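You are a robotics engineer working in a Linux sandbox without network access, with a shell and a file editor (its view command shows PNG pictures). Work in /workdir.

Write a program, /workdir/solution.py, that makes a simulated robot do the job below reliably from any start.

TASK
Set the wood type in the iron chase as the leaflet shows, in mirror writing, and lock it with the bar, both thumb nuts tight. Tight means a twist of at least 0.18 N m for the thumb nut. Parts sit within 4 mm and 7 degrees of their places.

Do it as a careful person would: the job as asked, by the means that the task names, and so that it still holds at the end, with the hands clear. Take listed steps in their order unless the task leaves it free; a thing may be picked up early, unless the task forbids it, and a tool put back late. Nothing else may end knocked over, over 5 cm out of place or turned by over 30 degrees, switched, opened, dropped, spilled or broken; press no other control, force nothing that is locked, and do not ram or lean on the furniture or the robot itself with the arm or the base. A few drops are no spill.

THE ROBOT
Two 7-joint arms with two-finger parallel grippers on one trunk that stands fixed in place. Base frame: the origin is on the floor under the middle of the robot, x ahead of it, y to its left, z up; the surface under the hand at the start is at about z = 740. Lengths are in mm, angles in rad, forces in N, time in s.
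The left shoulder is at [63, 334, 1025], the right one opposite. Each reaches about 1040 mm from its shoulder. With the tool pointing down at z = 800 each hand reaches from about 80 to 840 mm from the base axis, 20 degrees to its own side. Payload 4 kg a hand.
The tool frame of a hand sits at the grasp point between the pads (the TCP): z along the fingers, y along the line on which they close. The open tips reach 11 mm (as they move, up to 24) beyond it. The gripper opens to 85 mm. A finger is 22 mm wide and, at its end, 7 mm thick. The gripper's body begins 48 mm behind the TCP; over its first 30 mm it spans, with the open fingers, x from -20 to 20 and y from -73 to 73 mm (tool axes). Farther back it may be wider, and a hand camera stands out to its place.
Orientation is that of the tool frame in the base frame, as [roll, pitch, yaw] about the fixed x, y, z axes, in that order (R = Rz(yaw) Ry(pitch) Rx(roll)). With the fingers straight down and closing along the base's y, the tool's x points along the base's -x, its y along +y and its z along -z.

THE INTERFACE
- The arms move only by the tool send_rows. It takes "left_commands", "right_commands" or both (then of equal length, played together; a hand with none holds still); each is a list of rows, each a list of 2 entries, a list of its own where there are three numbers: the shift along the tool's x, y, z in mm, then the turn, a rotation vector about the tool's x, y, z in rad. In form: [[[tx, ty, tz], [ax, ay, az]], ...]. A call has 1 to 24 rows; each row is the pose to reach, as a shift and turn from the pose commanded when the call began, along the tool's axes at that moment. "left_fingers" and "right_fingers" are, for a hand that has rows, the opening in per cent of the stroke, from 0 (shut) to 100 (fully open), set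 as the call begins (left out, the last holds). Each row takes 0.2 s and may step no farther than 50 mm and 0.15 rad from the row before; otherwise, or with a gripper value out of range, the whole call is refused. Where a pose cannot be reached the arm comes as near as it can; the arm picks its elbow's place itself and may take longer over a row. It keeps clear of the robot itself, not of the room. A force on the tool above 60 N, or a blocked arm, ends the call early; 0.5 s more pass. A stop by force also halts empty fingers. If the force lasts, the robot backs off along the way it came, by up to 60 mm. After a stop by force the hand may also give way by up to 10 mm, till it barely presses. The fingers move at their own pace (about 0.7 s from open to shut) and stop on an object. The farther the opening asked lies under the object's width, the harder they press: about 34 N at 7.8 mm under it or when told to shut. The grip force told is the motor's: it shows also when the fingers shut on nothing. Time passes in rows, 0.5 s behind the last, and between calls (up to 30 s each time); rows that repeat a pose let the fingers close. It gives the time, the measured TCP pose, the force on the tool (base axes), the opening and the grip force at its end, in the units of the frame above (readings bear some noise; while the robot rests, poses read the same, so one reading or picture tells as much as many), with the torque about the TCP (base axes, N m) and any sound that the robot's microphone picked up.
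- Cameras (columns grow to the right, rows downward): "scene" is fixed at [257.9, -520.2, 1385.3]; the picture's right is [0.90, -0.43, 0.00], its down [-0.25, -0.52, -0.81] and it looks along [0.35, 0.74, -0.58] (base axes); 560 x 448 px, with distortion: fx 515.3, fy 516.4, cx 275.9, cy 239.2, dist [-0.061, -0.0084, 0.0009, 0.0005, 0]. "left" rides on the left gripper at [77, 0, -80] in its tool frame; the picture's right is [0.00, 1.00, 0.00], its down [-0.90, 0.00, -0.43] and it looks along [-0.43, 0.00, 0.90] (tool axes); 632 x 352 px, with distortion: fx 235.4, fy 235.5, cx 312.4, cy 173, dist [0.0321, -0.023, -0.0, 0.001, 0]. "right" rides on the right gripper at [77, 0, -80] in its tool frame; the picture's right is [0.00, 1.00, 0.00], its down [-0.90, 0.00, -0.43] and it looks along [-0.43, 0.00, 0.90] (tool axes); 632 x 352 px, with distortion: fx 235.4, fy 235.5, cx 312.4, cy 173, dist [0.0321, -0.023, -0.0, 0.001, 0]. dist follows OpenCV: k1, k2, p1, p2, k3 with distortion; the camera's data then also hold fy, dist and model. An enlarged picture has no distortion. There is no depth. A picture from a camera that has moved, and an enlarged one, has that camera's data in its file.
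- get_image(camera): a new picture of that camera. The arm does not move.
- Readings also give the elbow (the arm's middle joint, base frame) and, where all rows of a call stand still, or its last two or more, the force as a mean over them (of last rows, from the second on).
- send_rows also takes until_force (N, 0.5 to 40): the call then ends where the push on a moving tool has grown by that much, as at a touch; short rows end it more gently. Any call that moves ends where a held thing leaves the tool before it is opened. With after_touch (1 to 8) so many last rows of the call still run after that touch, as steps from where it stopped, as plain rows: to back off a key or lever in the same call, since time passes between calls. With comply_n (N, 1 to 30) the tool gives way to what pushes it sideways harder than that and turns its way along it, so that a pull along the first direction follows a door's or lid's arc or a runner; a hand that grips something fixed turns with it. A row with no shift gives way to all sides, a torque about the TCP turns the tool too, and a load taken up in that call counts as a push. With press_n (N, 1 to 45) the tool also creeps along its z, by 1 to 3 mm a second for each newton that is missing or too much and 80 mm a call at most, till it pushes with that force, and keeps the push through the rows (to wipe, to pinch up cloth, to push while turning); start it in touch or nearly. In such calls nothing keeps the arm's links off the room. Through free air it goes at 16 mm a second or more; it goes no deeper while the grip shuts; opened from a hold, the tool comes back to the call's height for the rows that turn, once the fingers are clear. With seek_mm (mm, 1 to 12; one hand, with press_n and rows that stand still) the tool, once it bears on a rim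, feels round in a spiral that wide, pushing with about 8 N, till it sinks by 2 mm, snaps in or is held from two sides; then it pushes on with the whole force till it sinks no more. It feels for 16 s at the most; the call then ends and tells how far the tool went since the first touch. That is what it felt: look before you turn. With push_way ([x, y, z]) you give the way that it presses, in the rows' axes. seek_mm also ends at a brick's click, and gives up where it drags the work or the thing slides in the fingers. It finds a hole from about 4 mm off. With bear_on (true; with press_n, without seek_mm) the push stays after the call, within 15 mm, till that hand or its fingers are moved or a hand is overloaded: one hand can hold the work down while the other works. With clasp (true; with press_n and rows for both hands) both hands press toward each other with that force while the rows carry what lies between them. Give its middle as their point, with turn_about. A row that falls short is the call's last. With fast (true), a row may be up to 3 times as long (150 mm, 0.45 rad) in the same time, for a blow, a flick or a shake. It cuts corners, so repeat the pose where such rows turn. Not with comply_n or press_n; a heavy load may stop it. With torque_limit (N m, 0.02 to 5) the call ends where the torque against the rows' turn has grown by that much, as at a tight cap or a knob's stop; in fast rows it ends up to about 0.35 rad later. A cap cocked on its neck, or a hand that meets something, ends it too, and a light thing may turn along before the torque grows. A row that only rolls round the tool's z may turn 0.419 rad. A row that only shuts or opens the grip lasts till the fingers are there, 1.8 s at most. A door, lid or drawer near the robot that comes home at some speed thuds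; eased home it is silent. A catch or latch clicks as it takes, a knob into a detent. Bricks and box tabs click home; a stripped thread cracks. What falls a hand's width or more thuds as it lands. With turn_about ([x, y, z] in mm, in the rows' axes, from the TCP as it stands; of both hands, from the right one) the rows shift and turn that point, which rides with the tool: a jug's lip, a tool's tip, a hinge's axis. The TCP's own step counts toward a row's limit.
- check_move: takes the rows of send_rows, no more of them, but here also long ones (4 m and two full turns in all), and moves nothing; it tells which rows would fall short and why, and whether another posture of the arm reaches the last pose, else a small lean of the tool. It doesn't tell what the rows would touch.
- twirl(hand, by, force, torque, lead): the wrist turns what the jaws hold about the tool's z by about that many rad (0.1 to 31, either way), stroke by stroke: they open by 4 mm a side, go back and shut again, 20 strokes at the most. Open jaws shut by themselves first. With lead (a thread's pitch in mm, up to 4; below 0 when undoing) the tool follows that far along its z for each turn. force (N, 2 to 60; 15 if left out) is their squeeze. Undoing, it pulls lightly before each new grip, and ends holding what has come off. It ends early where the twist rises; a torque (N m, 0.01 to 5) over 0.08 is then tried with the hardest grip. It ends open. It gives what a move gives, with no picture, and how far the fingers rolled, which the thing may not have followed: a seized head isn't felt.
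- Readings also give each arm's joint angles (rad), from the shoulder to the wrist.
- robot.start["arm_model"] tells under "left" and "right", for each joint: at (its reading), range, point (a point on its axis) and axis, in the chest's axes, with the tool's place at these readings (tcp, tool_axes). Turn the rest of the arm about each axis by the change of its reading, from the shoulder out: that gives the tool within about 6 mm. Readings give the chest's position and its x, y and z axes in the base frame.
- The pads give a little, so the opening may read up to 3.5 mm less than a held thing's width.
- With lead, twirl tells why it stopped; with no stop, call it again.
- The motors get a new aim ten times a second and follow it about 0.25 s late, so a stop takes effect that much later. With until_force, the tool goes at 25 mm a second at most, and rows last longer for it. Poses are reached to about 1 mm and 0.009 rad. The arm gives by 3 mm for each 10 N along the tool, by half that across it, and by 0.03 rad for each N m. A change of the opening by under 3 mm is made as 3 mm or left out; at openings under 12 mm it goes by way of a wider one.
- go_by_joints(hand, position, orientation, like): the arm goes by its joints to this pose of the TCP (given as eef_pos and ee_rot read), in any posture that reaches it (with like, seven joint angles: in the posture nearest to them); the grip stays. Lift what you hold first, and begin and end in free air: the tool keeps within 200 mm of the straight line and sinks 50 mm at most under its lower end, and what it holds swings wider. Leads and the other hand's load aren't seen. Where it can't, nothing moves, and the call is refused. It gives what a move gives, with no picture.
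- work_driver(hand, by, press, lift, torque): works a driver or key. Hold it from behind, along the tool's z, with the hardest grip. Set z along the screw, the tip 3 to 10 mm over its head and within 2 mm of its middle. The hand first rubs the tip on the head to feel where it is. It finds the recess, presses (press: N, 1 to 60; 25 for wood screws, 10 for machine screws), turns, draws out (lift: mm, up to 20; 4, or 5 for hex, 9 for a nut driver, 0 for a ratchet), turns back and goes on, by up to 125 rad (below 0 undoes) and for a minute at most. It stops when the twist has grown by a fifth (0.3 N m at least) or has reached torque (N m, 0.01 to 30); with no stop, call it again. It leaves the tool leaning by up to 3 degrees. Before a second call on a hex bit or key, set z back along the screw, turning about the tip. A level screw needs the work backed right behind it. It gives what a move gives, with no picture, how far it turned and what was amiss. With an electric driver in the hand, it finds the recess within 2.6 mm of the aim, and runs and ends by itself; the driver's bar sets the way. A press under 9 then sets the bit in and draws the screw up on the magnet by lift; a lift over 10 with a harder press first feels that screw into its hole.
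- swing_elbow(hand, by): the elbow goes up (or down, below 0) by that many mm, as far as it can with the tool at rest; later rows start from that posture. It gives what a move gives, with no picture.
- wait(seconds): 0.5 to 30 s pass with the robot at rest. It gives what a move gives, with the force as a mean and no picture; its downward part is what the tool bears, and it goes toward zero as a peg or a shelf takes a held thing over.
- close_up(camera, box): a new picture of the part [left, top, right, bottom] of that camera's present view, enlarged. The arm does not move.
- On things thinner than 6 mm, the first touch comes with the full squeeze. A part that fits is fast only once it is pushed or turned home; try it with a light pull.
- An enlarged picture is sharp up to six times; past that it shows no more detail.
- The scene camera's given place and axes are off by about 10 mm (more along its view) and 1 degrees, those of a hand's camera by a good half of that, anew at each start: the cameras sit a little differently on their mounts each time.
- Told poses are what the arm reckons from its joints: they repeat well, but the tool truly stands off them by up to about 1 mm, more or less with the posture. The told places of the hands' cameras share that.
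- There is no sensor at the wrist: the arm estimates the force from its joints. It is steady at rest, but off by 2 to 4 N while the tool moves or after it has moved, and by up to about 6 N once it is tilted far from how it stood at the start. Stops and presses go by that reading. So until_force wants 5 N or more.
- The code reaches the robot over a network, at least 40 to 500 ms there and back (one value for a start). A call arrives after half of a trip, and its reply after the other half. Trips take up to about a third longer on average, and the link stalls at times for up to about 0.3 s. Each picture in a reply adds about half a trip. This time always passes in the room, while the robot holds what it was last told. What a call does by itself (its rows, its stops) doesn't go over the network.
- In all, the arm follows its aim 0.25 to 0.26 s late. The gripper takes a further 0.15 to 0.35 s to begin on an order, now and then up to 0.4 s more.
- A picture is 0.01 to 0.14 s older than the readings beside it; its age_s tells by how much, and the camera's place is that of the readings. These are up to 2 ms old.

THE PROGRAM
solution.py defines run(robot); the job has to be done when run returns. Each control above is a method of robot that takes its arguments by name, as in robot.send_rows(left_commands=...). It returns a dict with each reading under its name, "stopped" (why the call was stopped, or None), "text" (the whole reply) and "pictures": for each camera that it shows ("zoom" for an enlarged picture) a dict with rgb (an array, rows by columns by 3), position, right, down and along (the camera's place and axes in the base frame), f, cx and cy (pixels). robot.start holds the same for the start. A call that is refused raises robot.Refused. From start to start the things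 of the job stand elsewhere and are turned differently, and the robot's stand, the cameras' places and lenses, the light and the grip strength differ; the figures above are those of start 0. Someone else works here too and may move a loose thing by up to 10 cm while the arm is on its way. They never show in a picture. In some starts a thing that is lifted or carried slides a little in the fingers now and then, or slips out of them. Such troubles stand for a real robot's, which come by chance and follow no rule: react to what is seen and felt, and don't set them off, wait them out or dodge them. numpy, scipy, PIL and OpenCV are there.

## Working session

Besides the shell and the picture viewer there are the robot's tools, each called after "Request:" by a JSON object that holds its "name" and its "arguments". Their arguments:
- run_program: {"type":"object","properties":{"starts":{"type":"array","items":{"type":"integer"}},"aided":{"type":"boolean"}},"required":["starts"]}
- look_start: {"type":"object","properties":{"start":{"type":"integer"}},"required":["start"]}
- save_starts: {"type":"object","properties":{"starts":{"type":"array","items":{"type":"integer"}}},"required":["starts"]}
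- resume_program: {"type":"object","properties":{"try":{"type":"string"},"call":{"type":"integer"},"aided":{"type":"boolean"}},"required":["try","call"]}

Start 0 reads:
time: 0.0
left_eef_pos: [445.9, 410.4, 1093.3]
left_ee_rot: [3.138, 0.0, -3.14]
left_wrist_force: [0.0, 0.0, 0.0]
left_moment: [0.0, 0.0, 0.0]
left_gripper_width: 85.1
left_finger_force: 0.2
left_joint angles: [0.595, 0.281, 1.079, 1.511, -0.244, 1.496, -2.656]
left_elbow: [166.0, 269.0, 1426.7]
right_eef_pos: [376.2, -7.8, 1061.8]
right_ee_rot: [3.14, 0.002, -3.142]
right_wrist_force: [0.0, 0.0, 0.0]
right_moment: [0.0, 0.0, 0.0]
right_gripper_width: 85.1
right_finger_force: 0.1
right_joint angles: [0.78, 0.34, -0.016, 1.391, 0.005, 1.408, 2.346]
right_elbow: [163.9, -235.1, 1421.0]
chest position: [-0.0, 0.1, 1024.8]
chest axes: [[1.0, 0.0004, 0.0], [-0.0004, 1.0, 0.0], [0.0, 0.0, 1.0]]
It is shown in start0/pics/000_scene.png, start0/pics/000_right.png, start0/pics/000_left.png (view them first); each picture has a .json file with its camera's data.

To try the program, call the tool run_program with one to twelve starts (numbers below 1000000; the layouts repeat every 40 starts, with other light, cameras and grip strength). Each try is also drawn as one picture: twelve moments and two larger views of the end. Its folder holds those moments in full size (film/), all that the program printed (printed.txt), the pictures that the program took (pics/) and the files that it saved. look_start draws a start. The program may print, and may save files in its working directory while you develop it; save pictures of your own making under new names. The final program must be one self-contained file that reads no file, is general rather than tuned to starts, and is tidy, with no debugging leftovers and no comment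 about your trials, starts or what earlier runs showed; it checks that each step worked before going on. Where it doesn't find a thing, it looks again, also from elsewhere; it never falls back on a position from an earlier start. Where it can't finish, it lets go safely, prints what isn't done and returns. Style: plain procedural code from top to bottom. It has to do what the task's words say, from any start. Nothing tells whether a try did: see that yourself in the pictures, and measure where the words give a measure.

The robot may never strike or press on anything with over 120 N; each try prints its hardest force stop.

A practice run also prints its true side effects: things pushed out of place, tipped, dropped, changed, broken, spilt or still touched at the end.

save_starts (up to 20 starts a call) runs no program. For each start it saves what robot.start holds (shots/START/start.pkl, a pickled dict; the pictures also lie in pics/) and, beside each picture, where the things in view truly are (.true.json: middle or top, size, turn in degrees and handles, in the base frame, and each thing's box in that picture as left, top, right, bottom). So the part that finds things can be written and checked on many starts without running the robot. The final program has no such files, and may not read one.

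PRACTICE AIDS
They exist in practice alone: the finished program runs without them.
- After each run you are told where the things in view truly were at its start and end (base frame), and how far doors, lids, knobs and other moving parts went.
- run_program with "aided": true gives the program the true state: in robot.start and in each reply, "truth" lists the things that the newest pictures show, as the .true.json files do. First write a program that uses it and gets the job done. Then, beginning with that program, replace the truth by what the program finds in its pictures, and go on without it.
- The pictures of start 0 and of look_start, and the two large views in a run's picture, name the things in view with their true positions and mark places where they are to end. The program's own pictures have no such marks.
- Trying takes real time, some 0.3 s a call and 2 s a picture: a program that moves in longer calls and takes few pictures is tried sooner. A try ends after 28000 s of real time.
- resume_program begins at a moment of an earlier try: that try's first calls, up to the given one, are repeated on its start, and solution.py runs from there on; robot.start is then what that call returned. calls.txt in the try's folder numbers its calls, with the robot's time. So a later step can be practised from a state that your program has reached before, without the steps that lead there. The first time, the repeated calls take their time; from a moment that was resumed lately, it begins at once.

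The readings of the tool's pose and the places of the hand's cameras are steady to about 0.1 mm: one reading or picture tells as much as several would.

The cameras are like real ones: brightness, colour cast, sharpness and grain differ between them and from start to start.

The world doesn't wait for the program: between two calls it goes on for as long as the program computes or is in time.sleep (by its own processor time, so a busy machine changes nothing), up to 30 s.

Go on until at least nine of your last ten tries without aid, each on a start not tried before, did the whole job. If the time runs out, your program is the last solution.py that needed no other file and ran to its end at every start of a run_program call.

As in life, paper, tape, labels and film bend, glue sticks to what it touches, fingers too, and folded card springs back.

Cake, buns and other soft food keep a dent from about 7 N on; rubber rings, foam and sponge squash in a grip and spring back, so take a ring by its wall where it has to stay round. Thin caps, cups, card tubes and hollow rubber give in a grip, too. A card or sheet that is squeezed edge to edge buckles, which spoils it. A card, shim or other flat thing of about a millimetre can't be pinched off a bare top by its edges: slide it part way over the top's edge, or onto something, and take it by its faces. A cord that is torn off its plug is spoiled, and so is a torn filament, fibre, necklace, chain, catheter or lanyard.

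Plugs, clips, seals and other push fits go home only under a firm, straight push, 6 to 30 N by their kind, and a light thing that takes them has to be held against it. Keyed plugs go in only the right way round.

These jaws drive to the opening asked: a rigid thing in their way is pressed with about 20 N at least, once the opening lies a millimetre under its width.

```bash
cd /workdir; ls -laR . | head -50; for f in start0/pics/*.json; do echo $f; cat $f; echo; done; nproc; free -g; python3 -V; python3 -c "import cv2, scipy, numpy; print(cv2.__version__, scipy.__version__, numpy.__version__)"
```

```text
.:
total 16
drwxr-xr-x  4 agent agent 4096 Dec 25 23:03 .
drwxr-xr-x 22 root  root  4096 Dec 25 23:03 ..
drwxr-xr-x  2 agent agent 4096 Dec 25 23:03 pics
drwxr-xr-x  3 agent agent 4096 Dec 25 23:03 start0

./pics:
total 8
drwxr-xr-x 2 agent agent 4096 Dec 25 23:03 .
drwxr-xr-x 4 agent agent 4096 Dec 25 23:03 ..

./start0:
total 12
drwxr-xr-x 3 agent agent 4096 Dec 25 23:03 .
drwxr-xr-x 4 agent agent 4096 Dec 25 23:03 ..
drwxr-xr-x 2 agent agent 4096 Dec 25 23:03 pics

./start0/pics:
total 1020
drwxr-xr-x 2 agent agent   4096 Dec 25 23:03 .
drwxr-xr-x 3 agent agent   4096 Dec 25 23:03 ..
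-rw-r--r-- 1 agent agent    267 Jan  1  1970 000_left.json
-rw-r--r-- 1 agent agent 298128 Jan  1  1970 000_left.png
-rw-r--r-- 1 agent agent    265 Jan  1  1970 000_right.json
-rw-r--r-- 1 agent agent 302588 Jan  1  1970 000_right.png
-rw-r--r-- 1 agent agent    275 Jan  1  1970 000_scene.json
-rw-r--r-- 1 agent agent 419882 Jan  1  1970 000_scene.png
start0/pics/000_left.json
{"position": [368.9, 410.5, 1173.6], "right": [-0.0012, 1.0, 0.0047], "down": [0.9027, -0.001, 0.4303], "along": [0.4303, 0.0049, -0.9027], "f": 235.4, "cx": 312.4, "cy": 173.0, "fy": 235.5, "dist": [0.0321, -0.023, -0.0, 0.001, 0], "model": "radial", "age_s": 0.045}
start0/pics/000_right.json
{"position": [298.9, -8.1, 1141.7], "right": [-0.0007, 1.0, 0.0032], "down": [0.902, -0.0008, 0.4317], "along": [0.4317, 0.0031, -0.902], "f": 235.4, "cx": 312.4, "cy": 173.0, "fy": 235.5, "dist": [0.0321, -0.023, -0.0, 0.001, 0], "model": "radial", "age_s": 0.049}
start0/pics/000_scene.json
{"position": [257.9, -520.2, 1385.3], "right": [0.9039, -0.4277, 0.0], "down": [-0.2482, -0.5247, -0.8143], "along": [0.3483, 0.7361, -0.5804], "f": 515.3, "cx": 275.9, "cy": 239.2, "fy": 516.4, "dist": [-0.061, -0.0084, 0.0009, 0.0005, 0], "model": "radial", "age_s": 0.032}
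2
               total        used        free      shared  buff/cache   available
Mem:               3           0           3           0           0           3
Swap:              0           0           0
Python 3.13.15
4.12.0 1.16.1 2.3.5
```

View /workdir/start0/pics/000_scene.png

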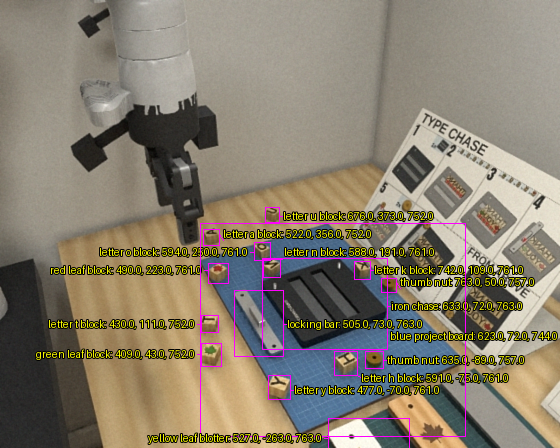

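View /workdir/start0/pics/000_right.png

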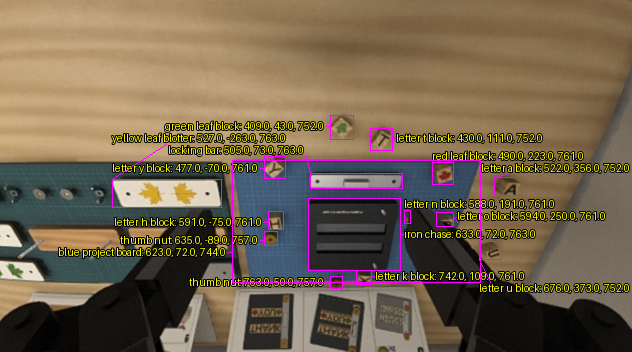

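View /workdir/start0/pics/000_left.png

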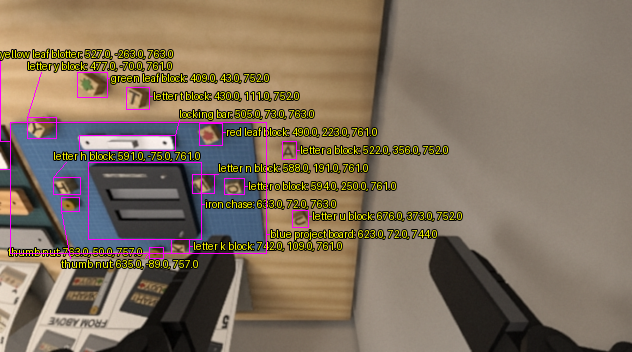

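Request:
{"name": "save_starts", "arguments": {"starts": [0,1,2,3,4,5,6,7,8,9,10,11,12,13,14,15,16,17,18,19]}}

```text
shots/0: start.pkl, pics/000_scene.true.json, pics/000_right.true.json, pics/000_left.true.json
shots/1: start.pkl, pics/000_scene.true.json, pics/000_right.true.json, pics/000_left.true.json
shots/2: start.pkl, pics/000_scene.true.json, pics/000_right.true.json, pics/000_left.true.json
shots/3: start.pkl, pics/000_scene.true.json, pics/000_right.true.json, pics/000_left.true.json
shots/4: start.pkl, pics/000_scene.true.json, pics/000_right.true.json, pics/000_left.true.json
shots/5: start.pkl, pics/000_scene.true.json, pics/000_right.true.json, pics/000_left.true.json
shots/6: start.pkl, pics/000_scene.true.json, pics/000_right.true.json, pics/000_left.true.json
shots/7: start.pkl, pics/000_scene.true.json, pics/000_right.true.json, pics/000_left.true.json
shots/8: start.pkl, pics/000_scene.true.json, pics/000_right.true.json, pics/000_left.true.json
shots/9: start.pkl, pics/000_scene.true.json, pics/000_right.true.json, pics/000_left.true.json
shots/10: start.pkl, pics/000_scene.true.json, pics/000_right.true.json, pics/000_left.true.json
shots/11: start.pkl, pics/000_scene.true.json, pics/000_right.true.json, pics/000_left.true.json
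shots/12: start.pkl, pics/000_scene.true.json, pics/000_right.true.json, pics/000_left.true.json
shots/13: start.pkl, pics/000_scene.true.json, pics/000_right.true.json, pics/000_left.true.json
shots/14: start.pkl, pics/000_scene.true.json, pics/000_right.true.json, pics/000_left.true.json
shots/15: start.pkl, pics/000_scene.true.json, pics/000_right.true.json, pics/000_left.true.json
shots/16: start.pkl, pics/000_scene.true.json, pics/000_right.true.json, pics/000_left.true.json
shots/17: start.pkl, pics/000_scene.true.json, pics/000_right.true.json, pics/000_left.true.json
shots/18: start.pkl, pics/000_scene.true.json, pics/000_right.true.json, pics/000_left.true.json
shots/19: start.pkl, pics/000_scene.true.json, pics/000_right.true.json, pics/000_left.true.json
```

Request:
{"name": "look_start", "arguments": {"start": 1}}

```text
time: 0.0
left_eef_pos: [474.5, 514.9, 1039.7]
left_ee_rot: [3.142, 0.0, -3.14]
left_wrist_force: [0.0, 0.0, 0.0]
left_moment: [0.0, 0.0, 0.0]
left_gripper_width: 85.1
left_finger_force: 0.1
left_joint angles: [0.152, 0.44, 0.887, 1.459, -0.34, 1.403, -2.4]
left_elbow: [242.0, 309.9, 1404.0]
right_eef_pos: [498.2, -515.2, 1019.0]
right_ee_rot: [-3.141, 0.0, 3.142]
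right_wrist_force: [0.0, 0.0, 0.0]
right_moment: [0.0, 0.0, 0.0]
right_gripper_width: 85.1
right_finger_force: 0.1
right_joint angles: [0.08, 0.483, 0.773, 1.429, -0.339, 1.363, -2.438]
right_elbow: [259.9, -321.0, 1395.0]
chest position: [-0.1, -0.1, 1024.9]
chest axes: [[1.0, 0.0004, 0.0], [-0.0004, 1.0, 0.0], [0.0, 0.0, 1.0]]
pictures: runs/002_start1/pics/000_scene.png, runs/002_start1/pics/000_right.png, runs/002_start1/pics/000_left.png
```

```bash
cd /workdir; ls -R shots/0 runs; cat shots/0/pics/000_scene.true.json; echo; python3 -c "
import pickle
s=pickle.load(open('shots/0/start.pkl','rb'))
for k,v in s.items():
    if k=='pictures':
        for c,p in v.items(): print(c,{kk:(vv if kk!='rgb' else vv.shape) for kk,vv in p.items()})
    else: print(k,repr(v))
"
```

```text
runs:
002_start1

runs/002_start1:
pics

runs/002_start1/pics:
000_left.json
000_left.png
000_right.json
000_right.png
000_scene.json
000_scene.png

shots/0:
pics
start.pkl

shots/0/pics:
000_left.json
000_left.png
000_left.true.json
000_right.json
000_right.png
000_right.true.json
000_scene.json
000_scene.png
000_scene.true.json
{"time_s": 0.0, "things": [{"name": "iron chase", "centre": [633.0, 72.0, 763.0], "size": [168.0, 168.0, 29.0], "yaw": -90.0, "tilt": 0, "foot_top_z": [749.0, 778.0], "box": [262, 258, 387, 349]}, {"name": "letter t block", "centre": [430.0, 111.0, 752.0], "size": [20.0, 26.0, 23.0], "yaw": 60.0, "tilt": 0, "foot_top_z": [740.0, 763.0], "box": [201, 315, 218, 332]}, {"name": "letter h block", "centre": [591.0, -75.0, 761.0], "size": [22.0, 26.0, 23.0], "yaw": -85.0, "tilt": 0, "foot_top_z": [749.0, 772.0], "box": [334, 351, 357, 375]}, {"name": "letter a block", "centre": [522.0, 356.0, 752.0], "size": [24.0, 26.0, 23.0], "yaw": 87.0, "tilt": 0, "foot_top_z": [740.0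, 763.0], "box": [203, 229, 219, 245]}, {"name": "letter n block", "centre": [588.0, 191.0, 761.0], "size": [23.0, 26.0, 23.0], "yaw": 111.0, "tilt": 0, "foot_top_z": [749.0, 772.0], "box": [263, 259, 280, 277]}, {"name": "letter k block", "centre": [742.0, 109.0, 761.0], "size": [21.0, 26.0, 23.0], "yaw": -8.0, "tilt": 0, "foot_top_z": [749.0, 772.0], "box": [354, 261, 370, 279]}, {"name": "red leaf block", "centre": [490.0, 223.0, 761.0], "size": [24.0, 26.0, 23.0], "yaw": 112.0, "tilt": 0, "foot_top_z": [749.0, 772.0], "box": [208, 263, 228, 283]}, {"name": "letter y block", "centre": [477.0, -70.0, 761.0], "size": [22.0, 26.0, 23.0], "yaw": 42.0, "tilt": 0, "foot_top_z": [749.0, 772.0], "box": [268, 375, 290, 399]}, {"name": "letter o block", "centre": [594.0, 250.0, 761.0], "size": [20.0, 26.0, 23.0], "yaw": -170.0, "tilt": 0, "foot_top_z": [749.0, 772.0], "box": [254, 242, 270, 260]}, {"name": "letter u block", "centre": [676.0, 373.0, 752.0], "size": [20.0, 26.0, 23.0], "yaw": 27.0, "tilt": 0, "foot_top_z": [740.0, 763.0], "box": [265, 207, 279, 222]}, {"name": "green leaf block", "centre": [409.0, 43.0, 752.0], "size": [24.0, 26.0, 23.0], "yaw": -41.0, "tilt": 0, "foot_top_z": [740.0, 763.0], "box": [201, 343, 221, 366]}, {"name": "locking bar", "centre": [505.0, 73.0, 763.0], "size": [24.0, 162.0, 28.0], "yaw": 0.0, "tilt": 0, "foot_top_z": [749.0, 777.0], "box": [234, 290, 283, 356]}, {"name": "thumb nut", "centre": [763.0, 50.0, 757.0], "size": [26.0, 26.0, 16.0], "yaw": -36.0, "tilt": 0, "foot_top_z": [749.0, 765.0], "box": [381, 278, 396, 292]}, {"name": "thumb nut", "centre": [635.0, -89.0, 757.0], "size": [26.0, 26.0, 16.0], "yaw": -97.0, "tilt": 0, "foot_top_z": [749.0, 765.0], "box": [365, 351, 383, 368]}, {"name": "blue project board", "centre": [623.0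, 72.0, 744.0], "size": [440.0, 300.0, 9.0], "yaw": -90.0, "tilt": 0, "foot_top_z": [740.0, 749.0], "box": [200, 223, 465, 436]}, {"name": "yellow leaf blotter", "centre": [527.0, -263.0, 763.0], "size": [180.0, 54.0, 5.0], "yaw": -90.0, "tilt": 0, "foot_top_z": [761.0, 766.0], "box": [328, 418, 409, 485]}]}
stopped None
text 'time: 0.0\nleft_eef_pos: [445.9, 410.4, 1093.3]\nleft_ee_rot: [3.138, 0.0, -3.14]\nleft_wrist_force: [0.0, 0.0, 0.0]\nleft_moment: [0.0, 0.0, 0.0]\nleft_gripper_width: 85.1\nleft_finger_force: 0.2\nleft_joint angles: [0.595, 0.281, 1.079, 1.511, -0.244, 1.496, -2.656]\nleft_elbow: [166.0, 269.0, 1426.7]\nright_eef_pos: [376.2, -7.8, 1061.8]\nright_ee_rot: [3.14, 0.002, -3.142]\nright_wrist_force: [0.0, 0.0, 0.0]\nright_moment: [0.0, 0.0, 0.0]\nright_gripper_width: 85.1\nright_finger_force: 0.1\nright_joint angles: [0.78, 0.34, -0.016, 1.391, 0.005, 1.408, 2.346]\nright_elbow: [163.9, -235.1, 1421.0]\nchest position: [-0.0, 0.1, 1024.8]\nchest axes: [[1.0, 0.0004, 0.0], [-0.0004, 1.0, 0.0], [0.0, 0.0, 1.0]]'
time 0.0
left_eef_pos [445.9, 410.4, 1093.3]
left_ee_rot [3.138, 0.0, -3.14]
left_wrist_force [0.0, 0.0, 0.0]
left_moment [0.0, 0.0, 0.0]
left_gripper_width 85.1
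left_finger_force 0.2
left_joint angles [0.595, 0.281, 1.079, 1.511, -0.244, 1.496, -2.656]
left_elbow [166.0, 269.0, 1426.7]
right_eef_pos [376.2, -7.8, 1061.8]
right_ee_rot [3.14, 0.002, -3.142]
right_wrist_force [0.0, 0.0, 0.0]
right_moment [0.0, 0.0, 0.0]
right_gripper_width 85.1
right_finger_force 0.1
right_joint angles [0.78, 0.34, -0.016, 1.391, 0.005, 1.408, 2.346]
right_elbow [163.9, -235.1, 1421.0]
chest position [-0.0, 0.1, 1024.8]
chest axes [[1.0, 0.0004, 0.0], [-0.0004, 1.0, 0.0], [0.0, 0.0, 1.0]]
scene {'position': array([ 257.9, -520.2, 1385.3]), 'right': array([ 0.9039, -0.4277,  0.    ]), 'down': array([-0.2482, -0.5247, -0.8143]), 'along': array([ 0.3483,  0.7361, -0.5804]), 'f': 515.3, 'cx': 275.9, 'cy': 239.2, 'fy': 516.4, 'dist': array([-0.061 , -0.0084,  0.0009,  0.0005,  0.    ]), 'model': 'radial', 'age_s': 0.032, 'rgb': (448, 560, 3)}
right {'position': array([ 298.9,   -8.1, 1141.7]), 'right': array([-7.0e-04,  1.0e+00,  3.2e-03]), 'down': array([ 9.020e-01, -8.000e-04,  4.317e-01]), 'along': array([ 0.4317,  0.0031, -0.902 ]), 'f': 235.4, 'cx': 312.4, 'cy': 173.0, 'fy': 235.5, 'dist': array([ 0.0321, -0.023 , -0.    ,  0.001 ,  0.    ]), 'model': 'radial', 'age_s': 0.049, 'rgb': (352, 632, 3)}
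left {'position': array([ 368.9,  410.5, 1173.6]), 'right': array([-0.0012,  1.    ,  0.0047]), 'down': array([ 0.9027, -0.001 ,  0.4303]), 'along': array([ 0.4303,  0.0049, -0.9027]), 'f': 235.4, 'cx': 312.4, 'cy': 173.0, 'fy': 235.5, 'dist': array([ 0.0321, -0.023 , -0.    ,  0.001 ,  0.    ]), 'model': 'radial', 'age_s': 0.045, 'rgb': (352, 632, 3)}
arm_model {'left': {'at': [0.59481, 0.28117, 1.07896, 1.51128, -0.24487, 1.49627, -2.65657], 'range': [[-3.05433, 3.05433], [-2.19911, 2.19911], [-3.05433, 3.05433], [0.03491, 2.53073], [-3.05433, 3.05433], [-2.04204, 2.04204], [-3.05433, 3.05433]], 'point': [[60.0, 330.0, -128.4], [63.0, 334.5, 0.0], [114.9, 307.0, 202.1], [166.1, 268.8, 402.7], [352.7, 360.3, 385.8], [446.2, 409.5, 378.0], [446.2, 409.9, 210.5]], 'axis': [[0.0, 0.0, -1.0], [0.5604, 0.8283, 0.0], [0.2299, -0.1555, 0.9607], [-0.4367, 0.8657, 0.2446], [0.8819, 0.4657, -0.0736], [-0.4668, 0.8844, 0.003], [-0.0006, 0.003, -1.0]], 'slides': [False, False, False, False, False, False, False], 'tcp': [446.1, 410.3, 68.5], 'tool_axes': [[-1.0, -0.0005, 0.0006], [-0.0005, 1.0, 0.003], [-0.0006, 0.003, -1.0]]}, 'right': {'at': [0.78069, 0.34069, -0.01588, 1.39033, 0.00489, 1.40848, 2.3452], 'range': [[-3.05433, 3.05433], [-2.19911, 2.19911], [-3.05433, 3.05433], [0.03491, 2.53073], [-3.05433, 3.05433], [-2.04204, 2.04204], [-3.05433, 3.05433]], 'point': [[60.0, -330.0, -128.4], [63.8, -333.8, 0.0], [118.2, -288.9, 198.3], [163.6, -234.9, 396.6], [302.9, -83.4, 363.4], [375.9, -8.5, 346.5], [376.0, -8.1, 179.0]], 'axis': [[0.0, 0.0, 1.0], [-0.7038, 0.7104, 0.0], [-0.2374, -0.2352, -0.9425], [-0.7143, 0.6998, 0.0053], [-0.6902, -0.7058, 0.1595], [-0.7149, 0.6992, 0.0004], [-0.0011, -0.0018, 1.0]], 'slides': [False, False, False, False, False, False, False], 'tcp': [376.1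, -7.8, 37.0], 'tool_axes': [[-1.0, -0.0001, -0.0011], [-0.0001, 1.0, 0.0018], [0.0011, 0.0018, -1.0]]}}
```

View /workdir/runs/002_start1/pics/000_scene.png

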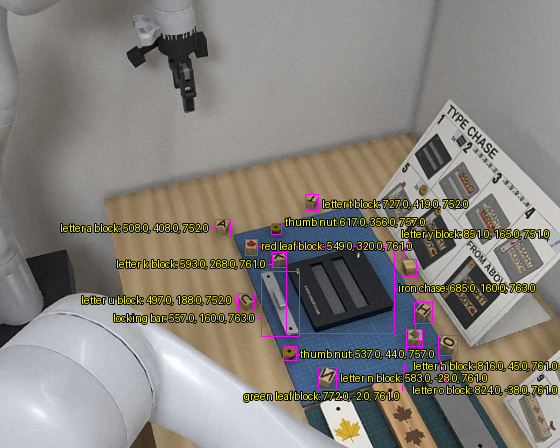

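Request:
{"name": "save_starts", "arguments": {"starts": [20,21,22,23,24,25,26,27,28,29]}}

```text
shots/20: start.pkl, pics/000_scene.true.json, pics/000_right.true.json, pics/000_left.true.json
shots/21: start.pkl, pics/000_scene.true.json, pics/000_right.true.json, pics/000_left.true.json
shots/22: start.pkl, pics/000_scene.true.json, pics/000_right.true.json, pics/000_left.true.json
shots/23: start.pkl, pics/000_scene.true.json, pics/000_right.true.json, pics/000_left.true.json
shots/24: start.pkl, pics/000_scene.true.json, pics/000_right.true.json, pics/000_left.true.json
shots/25: start.pkl, pics/000_scene.true.json, pics/000_right.true.json, pics/000_left.true.json
shots/26: start.pkl, pics/000_scene.true.json, pics/000_right.true.json, pics/000_left.true.json
shots/27: start.pkl, pics/000_scene.true.json, pics/000_right.true.json, pics/000_left.true.json
shots/28: start.pkl, pics/000_scene.true.json, pics/000_right.true.json, pics/000_left.true.json
shots/29: start.pkl, pics/000_scene.true.json, pics/000_right.true.json, pics/000_left.true.json
```

```bash
cd /workdir; python3 -c "
import json,pickle,numpy as np
for s in range(30):
    T={}
    for c in ['scene','right','left']:
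        for t in json.load(open(f'shots/{s}/pics/000_{c}.true.json'))['things']:
            T[(t['name'],tuple(t['centre']))]=t
    st=pickle.load(open(f'shots/{s}/start.pkl','rb'))
    print('---',s,'L',st['left_eef_pos'],st['left_ee_rot'],'R',st['right_eef_pos'],st['right_ee_rot'],'scene',st['pictures']['scene']['position'],st['pictures']['scene']['along'])
    print('; '.join(f\"{t['name'].replace('letter ','').replace(' block','')} {t['centre'][0]:.0f},{t['centre'][1]:.0f},{t['centre'][2]:.0f} {t['yaw']:.0f}\"+(f\" tilt{t['tilt']}\" if t['tilt'] else '') for t in T.values()))
"
cat > solution.py <<'E'
import numpy as np
from PIL import Image
def run(robot):
    for i,box in enumerate([[360,100,560,360],[400,100,490,200],[440,130,530,230],[470,160,560,260],[370,170,460,260],[420,220,540,340],[240,240,400,360]]):
        r=robot.close_up(camera='scene',box=box)
        p=r['pictures']['zoom']
        print({k:(v if k!='rgb' else v.shape) for k,v in p.items()})
        print(r['text'])
    for i,box in enumerate([[300,165,410,275],[220,270,460,352]]):
        r=robot.close_up(camera='right',box=box)
        p=r['pictures']['zoom']
        print({k:(v if k!='rgb' else v.shape) for k,v in p.items()})
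E
```

```text
--- 0 L [445.9, 410.4, 1093.3] [3.138, 0.0, -3.14] R [376.2, -7.8, 1061.8] [3.14, 0.002, -3.142] scene [ 257.9 -520.2 1385.3] [ 0.3483  0.7361 -0.5804]
iron chase 633,72,763 -90; t 430,111,752 60; h 591,-75,761 -85; a 522,356,752 87; n 588,191,761 111; k 742,109,761 -8; red leaf 490,223,761 112; y 477,-70,761 42; o 594,250,761 -170; u 676,373,752 27; green leaf 409,43,752 -41; locking bar 505,73,763 0; thumb nut 763,50,757 -36; thumb nut 635,-89,757 -97; blue project board 623,72,744 -90; yellow leaf blotter 527,-263,763 -90
--- 1 L [474.5, 514.9, 1039.7] [3.142, 0.0, -3.14] R [498.2, -515.2, 1019.0] [-3.141, 0.0, 3.142] scene [ 325.7 -536.4 1701.1] [ 0.2193  0.6452 -0.7319]
iron chase 685,160,763 -90; t 727,419,752 135; h 816,45,761 118; a 508,408,752 -33; n 583,-28,761 135; k 593,268,761 85; red leaf 549,320,761 -22; y 851,165,751 -9 tilt90; o 824,-38,761 38; u 497,188,752 -164; green leaf 772,-2,761 63; locking bar 557,160,763 0; thumb nut 537,44,757 -67; thumb nut 617,356,757 26; felt pad 577,-587,764 -90; steel washer 580,-401,760 -90
--- 2 L [493.0, 387.5, 992.7] [3.141, 0.0, -3.141] R [457.3, -47.7, 992.0] [3.142, 0.002, -3.141] scene [ 249.5 -519.  1382.3] [ 0.3838  0.7085 -0.5922]
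iron chase 635,60,763 -90; t 528,374,752 -100; h 365,29,752 99; a 577,276,761 127; n 484,-104,761 -139; k 684,254,761 -79; red leaf 748,306,752 -159; y 760,-138,761 61; o 772,-48,761 19; u 498,230,761 -105; green leaf 694,-112,761 112; locking bar 482,81,763 -158; thumb nut 753,169,757 -102; thumb nut 649,-119,757 -175; blue project board 625,60,744 -90; yellow leaf blotter 527,-263,763 -90
--- 3 L [482.9, 249.9, 998.8] [-3.141, 0.002, -3.142] R [519.5, -158.1, 1002.7] [3.14, 0.0, -3.14] scene [ 381.9  -33.  1709.8] [ 0.1839  0.203  -0.9617]
iron chase 635,60,763 -90; t 459,106,752 26; h 431,-95,752 165; a 676,297,756 -139 tilt18; n 770,92,761 146; k 571,319,752 -180; red leaf 671,-59,761 -10; y 793,-17,752 -83; o 742,242,761 -47; u 501,322,752 -107; green leaf 761,29,761 -159; locking bar 433,159,754 89; thumb nut 495,-92,757 13; thumb nut 405,71,748 116; yellow leaf blotter 527,-263,763 -90; press lid 625,-263,767 -90
--- 4 L [412.1, 418.8, 1093.1] [-3.142, 0.0, -3.14] R [374.1, -40.2, 1055.0] [3.141, 0.0, -3.14] scene [ 108.1 -697.1 1590.9] [ 0.4146  0.6636 -0.6227]
iron chase 689,94,763 176; t 521,337,752 -72; h 405,76,752 140; a 696,339,752 -94; n 555,37,761 -39; k 790,-112,752 98; red leaf 745,238,761 178; y 659,-90,761 46; o 476,-78,761 -112; u 645,318,752 -3; green leaf 413,154,752 3; locking bar 483,-119,760 91 tilt11; thumb nut 511,217,757 -85; thumb nut 370,137,748 17; yellow leaf blotter 527,-263,763 -90; blue project board 625,60,744 -90
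--- 5 L [497.0, 365.0, 1005.2] [3.141, 0.001, 3.14] R [452.7, -80.2, 1030.5] [-3.142, 0.0, -3.14] scene [ 361.1 -459.4 1417.7] [ 0.2826  0.6713 -0.6852]
iron chase 635,60,763 -90; t 373,41,752 -137; h 615,-119,761 72; a 757,236,761 -35; n 548,-63,761 135; k 572,349,752 -96; red leaf 773,120,761 -4; y 505,-120,761 165; o 676,-112,761 179; u 584,313,753 -178 tilt90; green leaf 790,-80,752 -94; locking bar 497,33,763 178; thumb nut 409,141,748 -138; thumb nut 434,248,748 -20; yellow leaf blotter 527,-263,763 -90; blue project board 625,60,744 -90
--- 6 L [444.8, 312.3, 1095.4] [-3.141, 0.002, -3.141] R [374.7, -28.3, 1096.6] [3.14, 0.0, 3.142] scene [ 274.1 -508.8 1377. ] [ 0.334   0.7085 -0.6217]
iron chase 635,60,763 -90; t 725,174,761 16; h 640,-110,761 -111; a 520,140,761 -107; n 750,-139,761 177; k 665,365,752 -165; red leaf 535,367,752 78; y 503,-135,761 58; o 418,27,752 -151; u 555,296,756 -158 tilt25; green leaf 486,-31,761 110; locking bar 800,179,752 179 tilt90; thumb nut 466,102,749 -174 tilt11; thumb nut 451,151,748 4; yellow leaf blotter 527,-263,763 -90; blue project board 625,60,744 -90
--- 7 L [462.1, 285.7, 1022.2] [3.142, 0.0, -3.141] R [525.2, -139.1, 1016.5] [3.14, 0.002, -3.138] scene [ 269.9 -762.1 1690.8] [ 0.2887  0.6701 -0.6838]
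iron chase 635,60,763 -90; t 516,269,761 -12; h 416,88,752 146; a 443,-56,752 -37; n 493,-62,761 117; k 736,196,761 -23; red leaf 619,318,752 117; y 785,-49,757 62 tilt25; o 585,228,761 -59; u 434,222,752 -40; green leaf 768,84,761 -69; locking bar 507,60,763 0; thumb nut 405,143,748 -98; thumb nut 355,-22,748 -159; yellow leaf blotter 527,-263,763 -90; press lid 625,-263,767 -90
--- 8 L [470.6, 414.4, 1048.3] [-3.141, 0.0, -3.142] R [452.7, -82.1, 1055.3] [-3.141, 0.0, -3.141] scene [ 423.1 -559.3 1420.7] [ 0.127   0.764  -0.6326]
iron chase 635,60,763 -90; t 632,-70,761 -75; h 432,-82,752 -148; a 417,288,752 154; n 675,-134,761 -107; k 777,344,752 -76; red leaf 743,293,757 -133 tilt21; y 447,57,751 114 tilt90; o 731,-62,761 32; u 793,26,752 1; green leaf 802,-37,753 -109 tilt90; locking bar 636,288,760 -38 tilt11; thumb nut 766,203,757 178; thumb nut 518,-105,757 176; yellow leaf blotter 527,-263,763 -90; press lid 625,-263,767 -90
--- 9 L [457.3, 428.4, 1020.8] [-3.14, -0.002, 3.142] R [483.5, -546.0, 1068.2] [3.141, 0.002, -3.141] scene [  15.7 -676.2 1386.1] [ 0.5978  0.6281 -0.4982]
iron chase 635,60,763 -90; t 623,221,761 -41; h 437,-141,752 -110; a 789,241,756 87 tilt24; n 751,-51,761 -63; k 759,39,761 128; red leaf 747,112,761 84; y 589,-137,761 129; o 649,-72,761 33; u 574,351,752 152; green leaf 803,153,752 35 tilt90; locking bar 455,-32,760 -54 tilt10; thumb nut 635,346,748 131; thumb nut 422,156,748 35; steel washer 530,-501,760 -90; steel washer 530,-449,760 -90
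--- 10 L [481.5, 401.8, 1001.5] [3.142, 0.0, -3.14] R [456.6, -53.8, 1006.1] [3.142, 0.002, 3.141] scene [ 353.1 -544.  1490.6] [ 0.1894  0.7102 -0.6781]
iron chase 699,61,763 100; t 408,79,752 75; h 605,-83,761 150; a 655,236,761 -77; n 769,205,761 53; k 571,129,761 141; red leaf 458,207,756 -68 tilt24; y 428,126,752 -4; o 677,-133,761 -117; u 399,193,752 -170; green leaf 482,163,761 -129; locking bar 607,372,754 -88; thumb nut 502,104,757 157; thumb nut 392,-25,748 -162; yellow leaf blotter 527,-263,763 -90; blue project board 625,60,744 -90
--- 11 L [511.0, 363.4, 988.6] [3.142, 0.002, -3.142] R [375.9, -15.9, 1086.6] [-3.141, 0.0, 3.14] scene [ 327.9 -490.3 1300. ] [ 0.3799  0.7323 -0.5652]
iron chase 689,63,763 14; t 553,343,752 -124; h 571,-109,761 -104; a 703,329,752 123; n 689,-107,761 -94; k 391,228,752 71; red leaf 769,206,761 -145; y 489,-105,761 88; o 551,83,761 78; u 663,237,761 -69; green leaf 414,24,752 -138; locking bar 507,60,763 0; thumb nut 508,259,757 66; thumb nut 413,146,748 -174; blue project board 625,60,744 -90; yellow leaf blotter 527,-263,763 -90
--- 12 L [444.2, 313.0, 1043.6] [3.14, 0.002, -3.14] R [376.4, -12.6, 997.0] [3.138, 0.004, 3.138] scene [ 281.5 -661.2 1766.1] [ 0.2117  0.6405 -0.7382]
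iron chase 609,78,763 90; t 803,125,750 -107 tilt90; h 691,-132,761 -115; a 524,268,761 47; n 752,83,761 -81; k 391,204,752 -166; red leaf 476,264,761 -154; y 495,-123,761 -136; o 749,218,761 114; u 597,333,752 106; green leaf 454,100,752 55; locking bar 390,78,754 -167; thumb nut 755,29,757 -42; thumb nut 494,179,757 170; blue project board 625,60,744 -90; yellow leaf blotter 527,-263,763 -90
--- 13 L [489.1, 392.5, 1057.2] [-3.141, 0.0, 3.141] R [467.3, -574.4, 1060.5] [3.141, 0.0, 3.141] scene [ 332.4 -305.5 1844. ] [ 0.1954  0.3965 -0.897 ]
iron chase 676,65,763 -176; t 524,306,752 100; h 702,-123,761 155; a 542,-95,761 -52; n 791,-64,752 -18; k 457,-69,752 36; red leaf 573,357,752 -163; y 635,-59,761 124; o 610,-129,761 -106; u 419,47,752 -170; green leaf 417,96,752 45; locking bar 437,260,754 -153; thumb nut 700,342,748 -57; thumb nut 397,-47,748 37; steel washer 530,-501,760 -90; felt pad 527,-687,764 -90
--- 14 L [439.8, 481.6, 1097.5] [-3.14, 0.002, -3.141] R [375.9, -3.0, 1006.2] [-3.141, 0.0, 3.141] scene [ 245.1 -430.  1423. ] [ 0.3032  0.7199 -0.6244]
iron chase 635,160,763 -90; t 369,291,752 -13; h 442,329,752 -11; a 413,134,752 139; n 463,9,757 -50 tilt22; k 748,150,761 -149; red leaf 688,438,752 -122; y 414,53,752 -92; o 639,30,761 13; u 624,393,756 21 tilt31; green leaf 491,-37,761 -161; locking bar 507,160,763 0; thumb nut 753,228,757 15; thumb nut 617,336,757 8; yellow leaf blotter 527,-163,763 -90; press lid 625,-163,767 -90
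--- 15 L [381.0, 388.1, 1016.7] [-3.142, 0.0, -3.141] R [456.2, -55.7, 995.8] [-3.14, 0.002, -3.14] scene [ 278.2 -772.3 1622.1] [ 0.2706  0.7447 -0.6101]
iron chase 702,73,763 89; t 573,32,761 -96; h 697,-108,761 74; a 522,318,752 77; n 404,-32,752 -127; k 653,-38,761 -4; red leaf 745,370,752 -62; y 482,-43,761 -136; o 519,12,761 -177; u 584,322,752 46; green leaf 555,259,761 50; locking bar 398,94,754 -29; thumb nut 662,238,757 -73; thumb nut 494,120,757 94; yellow leaf blotter 527,-263,763 -90; blue project board 625,60,744 -90
--- 16 L [476.2, 380.1, 1056.8] [3.141, 0.0, 3.141] R [452.3, -84.0, 1094.2] [-3.141, 0.0, 3.14] scene [ 281.4 -781.5 1646.8] [ 0.218   0.7322 -0.6453]
iron chase 635,60,763 -90; t 600,213,761 -142; h 509,-87,761 3; a 445,232,753 89 tilt90; n 519,70,761 170; k 749,24,761 28; red leaf 506,163,761 92; y 793,17,752 -176; o 760,-27,761 121; u 751,186,761 18; green leaf 593,-64,761 -171; locking bar 378,74,754 173; thumb nut 582,351,748 145; thumb nut 707,183,757 37; yellow leaf blotter 527,-263,763 -90; press lid 625,-263,767 -90
--- 17 L [460.9, 287.4, 1033.7] [-3.141, 0.002, -3.141] R [475.4, -560.1, 1059.4] [3.14, -0.002, 3.141] scene [ 251.3   12.3 1815.4] [ 0.3232  0.1277 -0.9377]
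iron chase 635,60,763 -90; t 554,211,761 -84; h 804,-37,751 -10 tilt90; a 740,318,752 162; n 445,-124,751 123 tilt90; k 439,4,752 -42; red leaf 496,225,761 82; y 563,-126,761 32; o 610,-113,761 -45; u 631,346,752 39; green leaf 789,45,756 -124 tilt20; locking bar 416,140,754 89; thumb nut 411,-111,748 123; thumb nut 658,-131,757 107; steel washer 530,-501,760 -90; steel washer 530,-449,760 -90
--- 18 L [464.7, 282.0, 1078.0] [-3.141, 0.0, -3.141] R [453.7, -76.7, 1080.6] [3.141, 0.0, -3.141] scene [ 424.2 -531.7 1328.7] [ 0.2612  0.7899 -0.5549]
iron chase 635,60,763 -90; t 503,240,761 -143; h 751,111,761 1; a 756,275,761 107; n 725,-110,761 -67; k 618,349,752 -71; red leaf 623,242,761 180; y 554,-72,761 108; o 803,228,753 118 tilt90; u 670,368,752 157; green leaf 488,-5,761 78; locking bar 503,108,763 -175; thumb nut 762,-33,757 135; thumb nut 754,64,757 -176; yellow leaf blotter 527,-263,763 -90; blue project board 625,60,744 -90
--- 19 L [439.7, 318.9, 1097.1] [-3.141, 0.0, 3.141] R [376.2, -18.7, 1084.8] [3.142, 0.0, 3.14] scene [ 254.9 -565.7 1766.3] [ 0.338   0.561  -0.7557]
iron chase 635,60,763 -90; t 733,265,761 -91; h 774,56,761 -161; a 682,324,752 159; n 796,-22,751 -124 tilt90; k 746,352,752 51; red leaf 585,205,761 -143; y 402,75,752 -28; o 541,-96,761 -82; u 714,182,761 126; green leaf 724,-100,761 -13; locking bar 507,60,763 0; thumb nut 586,318,748 55; thumb nut 410,152,748 4; blue project board 625,60,744 -90; yellow leaf blotter 527,-263,763 -90
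--- 20 L [510.9, 363.1, 1033.9] [3.142, 0.0, -3.141] R [446.8, -108.4, 1079.9] [3.142, 0.0, -3.141] scene [ 277.1 -808.  1578.9] [ 0.2671  0.7495 -0.6058]
iron chase 635,60,763 -90; t 767,60,761 73; h 598,-132,761 145; a 577,357,752 -130; n 755,-56,761 112; k 638,337,752 -64; red leaf 629,197,761 -10; y 561,-75,761 -95; o 460,-45,756 127 tilt19; u 798,145,750 -1 tilt90; green leaf 441,133,752 57; locking bar 510,82,763 -179; thumb nut 403,60,748 39; thumb nut 583,203,757 110; yellow leaf blotter 527,-263,763 -90; press lid 625,-263,767 -90
--- 21 L [493.6, 386.3, 1082.7] [-3.14, 0.002, 3.142] R [375.4, -30.2, 1026.3] [-3.141, 0.0, -3.141] scene [ 400.4 -555.8 1398.5] [ 0.2915  0.7426 -0.603 ]
iron chase 635,60,763 -90; t 411,189,752 63; h 508,-83,761 -149; a 630,352,752 136; n 492,-7,761 142; k 758,195,761 162; red leaf 477,279,761 -65; y 600,-76,761 18; o 424,-8,752 -39; u 721,334,752 62; green leaf 768,151,761 -17; locking bar 456,101,760 127 tilt10; thumb nut 759,275,757 -5; thumb nut 788,88,752 91 tilt90; yellow leaf blotter 527,-263,763 -90; blue project board 625,60,744 -90
--- 22 L [543.6, 410.3, 988.5] [-3.142, 0.002, -3.14] R [447.4, -104.2, 1045.9] [3.138, -0.004, -3.136] scene [ 410.5 -482.4 1424.3] [ 0.2253  0.7028 -0.6748]
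iron chase 635,60,763 -90; t 401,161,752 63; h 737,-129,761 -48; a 581,221,761 -50; n 528,-90,761 -99; k 606,314,752 71; red leaf 636,261,761 36; y 366,34,752 -104; o 757,63,761 138; u 714,181,761 -150; green leaf 667,193,761 -97; locking bar 507,60,763 0; thumb nut 479,202,757 -62; thumb nut 418,32,748 2; yellow leaf blotter 527,-263,763 -90; press lid 625,-263,767 -90
--- 23 L [458.4, 395.1, 1038.6] [3.141, 0.002, 3.14] R [453.9, -73.9, 1089.7] [3.141, 0.0, -3.142] scene [ 232.8 -468.6 1322.8] [ 0.4851  0.6563 -0.5779]
iron chase 645,81,763 -88; t 758,173,761 60; h 628,-83,761 -87; a 747,243,761 -61; n 567,-52,761 101; k 425,347,752 57; red leaf 710,329,752 143; y 442,-94,752 -141; o 760,-70,761 -90; u 826,267,752 22; green leaf 430,126,752 143; locking bar 497,143,763 -174; thumb nut 588,355,748 -92; thumb nut 394,66,748 -82; yellow leaf blotter 527,-263,763 -90; press lid 625,-263,767 -90
--- 24 L [455.5, 430.9, 1068.1] [-3.142, 0.002, 3.14] R [452.3, -84.0, 1073.3] [3.142, 0.0, 3.14] scene [ 415.3 -488.2 1413.4] [ 0.2607  0.7143 -0.6495]
iron chase 635,60,763 -90; t 437,-35,752 18; h 590,-54,761 -89; a 568,240,761 116; n 723,-108,761 -173; k 776,340,752 -159; red leaf 620,385,752 20; y 768,-80,761 52; o 626,-102,761 124; u 704,220,761 -120; green leaf 491,-82,761 14; locking bar 447,186,759 104 tilt8; thumb nut 757,91,757 -97; thumb nut 431,105,748 -49; yellow leaf blotter 527,-263,763 -90; press lid 625,-263,767 -90
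--- 25 L [493.7, 296.5, 1071.3] [-3.141, 0.0, -3.141] R [525.9, -136.3, 987.8] [3.141, 0.0, -3.141] scene [ 251.6 -768.6 1677.7] [ 0.2221  0.7044 -0.6742]
iron chase 635,60,763 -90; t 765,268,761 -157; h 746,-136,761 103; a 773,20,761 -130; n 763,108,761 139; k 591,-67,761 -15; red leaf 762,213,761 8; y 798,-52,751 -165 tilt90; o 608,-119,761 -58; u 438,118,752 173; green leaf 492,-22,761 115; locking bar 671,336,754 -165; thumb nut 547,273,757 -73; thumb nut 360,172,748 -10; yellow leaf blotter 527,-263,763 -90; press lid 625,-263,767 -90
--- 26 L [469.8, 273.1, 1091.0] [3.14, 0.0, -3.141] R [373.4, -43.7, 1031.7] [3.141, 0.0, -3.142] scene [ 332.9 -828.9 1525.8] [ 0.2456  0.7815 -0.5735]
iron chase 685,60,763 -90; t 555,-35,761 164; h 526,25,761 31; a 708,249,761 -93; n 816,-79,761 -44; k 686,327,752 -128; red leaf 617,256,761 76; y 640,-81,761 157; o 809,4,761 -77; u 576,94,761 6; green leaf 704,-57,761 121; locking bar 431,89,754 27; thumb nut 817,200,757 83; thumb nut 517,-124,752 42 tilt65; yellow leaf blotter 577,-263,763 -90; blue project board 675,60,744 -90
--- 27 L [446.7, 384.6, 1032.6] [-3.14, 0.0, -3.142] R [532.7, -106.6, 1021.3] [3.142, 0.0, 3.142] scene [ 213.1 -750.8 1612.2] [ 0.3526  0.6994 -0.6217]
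iron chase 635,60,763 -90; t 682,351,752 58; h 584,-62,761 -31; a 562,320,752 -170; n 443,-60,752 -83; k 762,351,752 25; red leaf 784,248,757 -133 tilt26; y 654,-64,761 178; o 744,-90,761 115; u 653,198,761 121; green leaf 421,181,752 161; locking bar 390,56,754 -51; thumb nut 597,229,757 71; thumb nut 784,9,751 151 tilt56; yellow leaf blotter 527,-263,763 -90; press lid 625,-263,767 -90
--- 28 L [537.5, 432.9, 1053.1] [-3.141, 0.001, 3.141] R [453.8, -76.1, 1047.1] [-3.141, 0.0, 3.141] scene [ 395.4 -515.3 1422.4] [ 0.185   0.7272 -0.6611]
iron chase 635,60,763 -90; t 614,354,752 179; h 400,112,752 -109; a 477,246,761 -55; n 767,172,761 -8; k 464,316,752 80; red leaf 658,340,752 80; y 460,-41,752 -101; o 403,-43,752 144; u 756,256,761 67; green leaf 745,-66,761 1; locking bar 507,60,763 0; thumb nut 610,227,757 -83; thumb nut 396,-104,748 173; yellow leaf blotter 527,-263,763 -90; blue project board 625,60,744 -90
--- 29 L [470.1, 271.9, 1026.0] [-3.142, 0.0, -3.14] R [524.1, -142.6, 1032.2] [3.139, 0.0, -3.14] scene [ 177.9   79.3 1712.2] [ 0.3638 -0.0071 -0.9314]
iron chase 712,72,763 -6; t 362,116,752 -45; h 428,-62,752 -56; a 500,-32,761 92; n 614,-133,761 -21; k 479,204,761 90; red leaf 811,307,752 94; y 768,-129,761 -86; o 548,87,761 -123; u 419,17,752 159; green leaf 563,174,761 -76; locking bar 487,92,763 176; thumb nut 548,361,748 178; thumb nut 696,236,757 -135; yellow leaf blotter 527,-263,763 -90; press lid 625,-263,767 -90
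```

Request:
{"name": "run_program", "arguments": {"starts": [0]}}

```text
start 0: the program ran to its end; ended at 2 s after 9 calls; force stops 0; side effects: none; picture: runs/004_start0/film.png
truly, at the start (base frame, mm): iron chase middle [633.0, 72.0, 763.0], turned -90.0 degrees; letter t block middle [430.0, 111.0, 752.0], turned 60.0 degrees; letter h block middle [591.0, -75.0, 761.0], turned -85.0 degrees; letter a block middle [522.0, 356.0, 752.0], turned 87.0 degrees; letter n block middle [588.0, 191.0, 761.0], turned 111.0 degrees; letter k block middle [742.0, 109.0, 761.0], turned -8.0 degrees; red leaf block middle [490.0, 223.0, 761.0], turned 112.0 degrees; letter y block middle [477.0, -70.0, 761.0], turned 42.0 degrees; letter o block middle [594.0, 250.0, 761.0], turned -170.0 degrees; letter u block middle [676.0, 373.0, 752.0], turned 27.0 degrees; green leaf block middle [409.0, 43.0, 752.0], turned -41.0 degrees; locking bar middle [505.0, 73.0, 763.0], turned 0.0 degrees; thumb nut middle [763.0, 50.0, 757.0], turned -36.0 degrees; thumb nut middle [635.0, -89.0, 757.0], turned -97.0 degrees; blue project board middle [623.0, 72.0, 744.0], turned -90.0 degrees; yellow leaf blotter middle [527.0, -263.0, 763.0], turned -90.0 degrees
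truly, at the end (base frame, mm): iron chase middle [633.0, 72.0, 763.0], turned -90.0 degrees; letter t block middle [430.0, 111.0, 752.0], turned 60.0 degrees; letter h block middle [591.0, -75.0, 761.0], turned -85.0 degrees; letter a block middle [522.0, 356.0, 752.0], turned 87.0 degrees; letter n block middle [588.0, 191.0, 761.0], turned 111.0 degrees; letter k block middle [742.0, 109.0, 761.0], turned -8.0 degrees; red leaf block middle [490.0, 223.0, 761.0], turned 112.0 degrees; letter y block middle [477.0, -70.0, 761.0], turned 42.0 degrees; letter o block middle [594.0, 250.0, 761.0], turned -170.0 degrees; letter u block middle [676.0, 373.0, 752.0], turned 27.0 degrees; green leaf block middle [409.0, 43.0, 752.0], turned -41.0 degrees; locking bar middle [505.0, 73.0, 763.0], turned 0.0 degrees; thumb nut middle [763.0, 50.0, 757.0], turned -36.0 degrees; thumb nut middle [635.0, -89.0, 757.0], turned -97.0 degrees; blue project board middle [623.0, 72.0, 744.0], turned -90.0 degrees; yellow leaf blotter middle [527.0, -263.0, 763.0], turned -90.0 degrees
,  0.7361, -0.5804]), 'f': 863.3, 'cx': 35.9, 'cy': 239.0, 'age_s': 0.045, 'rgb': (445, 560, 3)}
1.68 times; it has an f, cx and cy of its own
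{'position': array([ 257.9, -520.2, 1385.3]), 'right': array([ 0.9039, -0.4277,  0.    ]), 'down': array([-0.2482, -0.5247, -0.8143]), 'along': array([ 0.3483,  0.7361, -0.5804]), 'f': 2249.9, 'cx': -467.0, 'cy': 616.9, 'age_s': 0.039, 'rgb': (445, 560, 3)}
4.37 times; it has an f, cx and cy of its own
{'position': array([ 257.9, -520.2, 1385.3]), 'right': array([ 0.9039, -0.4277,  0.    ]), 'down': array([-0.2482, -0.5247, -0.8143]), 'along': array([ 0.3483,  0.7361, -0.5804]), 'f': 2251.9, 'cx': -646.3, 'cy': 485.8, 'age_s': 0.043, 'rgb': (445, 560, 3)}
4.37 times; it has an f, cx and cy of its own
{'position': array([ 257.9, -520.2, 1385.3]), 'right': array([ 0.9039, -0.4277,  0.    ]), 'down': array([-0.2482, -0.5247, -0.8143]), 'along': array([ 0.3483,  0.7361, -0.5804]), 'f': 2249.9, 'cx': -781.2, 'cy': 353.4, 'age_s': 0.047, 'rgb': (445, 560, 3)}
4.37 times; it has an f, cx and cy of its own
{'position': array([ 257.9, -520.2, 1385.3]), 'right': array([ 0.9039, -0.4277,  0.    ]), 'down': array([-0.2482, -0.5247, -0.8143]), 'along': array([ 0.3483,  0.7361, -0.5804]), 'f': 2532.3, 'cx': -408.2, 'cy': 342.7, 'age_s': 0.051, 'rgb': (445, 560, 3)}
4.91 times; it has an f, cx and cy of its own
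{'position': array([ 257.9, -520.2, 1385.3]), 'right': array([ 0.9039, -0.4277,  0.    ]), 'down': array([-0.2482, -0.5247, -0.8143]), 'along': array([ 0.3483,  0.7361, -0.5804]), 'f': 1881.2, 'cx': -475.5, 'cy': 71.6, 'age_s': 0.035, 'rgb': (445, 560, 3)}
3.65 times; it has an f, cx and cy of its own
{'position': array([ 257.9, -520.2, 1385.3]), 'right': array([ 0.9039, -0.4277,  0.    ]), 'down': array([-0.2482, -0.5247, -0.8143]), 'along': array([ 0.3483,  0.7361, -0.5804]), 'f': 1794.0, 'cx': 125.2, 'cy': 10.2, 'age_s': 0.038, 'rgb': (445, 560, 3)}
3.48 times; it has an f, cx and cy of its own
{'position': array([ 298.9,   -8.1, 1141.8]), 'right': array([-7.0e-04,  1.0e+00,  3.3e-03]), 'down': array([ 9.020e-01, -8.000e-04,  4.318e-01]), 'along': array([ 0.4318,  0.0032, -0.902 ]), 'f': 754.9, 'cx': 180.2, 'cy': 25.6, 'age_s': 0.027, 'rgb': (351, 632, 3)}
{'position': array([ 298.9,   -8.1, 1141.7]), 'right': array([-7.0e-04,  1.0e+00,  3.2e-03]), 'down': array([ 9.020e-01, -9.000e-04,  4.317e-01]), 'along': array([ 0.4317,  0.0032, -0.902 ]), 'f': 626.5, 'cx': 244.1, 'cy': -187.6, 'age_s': 0.054, 'rgb': (351, 632, 3)}
```

```bash
cd /workdir; ls -R runs/004_start0; cat runs/004_start0/calls.txt
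```

```text
runs/004_start0:
calls.txt
film
film.png
pics
printed.txt
solution.py

runs/004_start0/film:
00_0s.png
01_0s.png
02_0s.png
03_0s.png
04_0s.png
05_0s.png
06_2s.png
07_2s.png
08_2s.png
09_2s.png
10_2s.png
11_2s.png

runs/004_start0/pics:
000_left.json
000_left.png
000_right.json
000_right.png
000_scene.json
000_scene.png
001_zoom.json
001_zoom.png
002_zoom.json
002_zoom.png
003_zoom.json
003_zoom.png
004_zoom.json
004_zoom.png
005_zoom.json
005_zoom.png
006_zoom.json
006_zoom.png
007_zoom.json
007_zoom.png
008_zoom.json
008_zoom.png
009_zoom.json
009_zoom.png
1 0.1 s close_up
2 0.2 s close_up
3 0.4 s close_up
4 0.6 s close_up
5 0.8 s close_up
6 0.9 s close_up
7 1.1 s close_up
8 1.2 s close_up
9 1.4 s close_up
```

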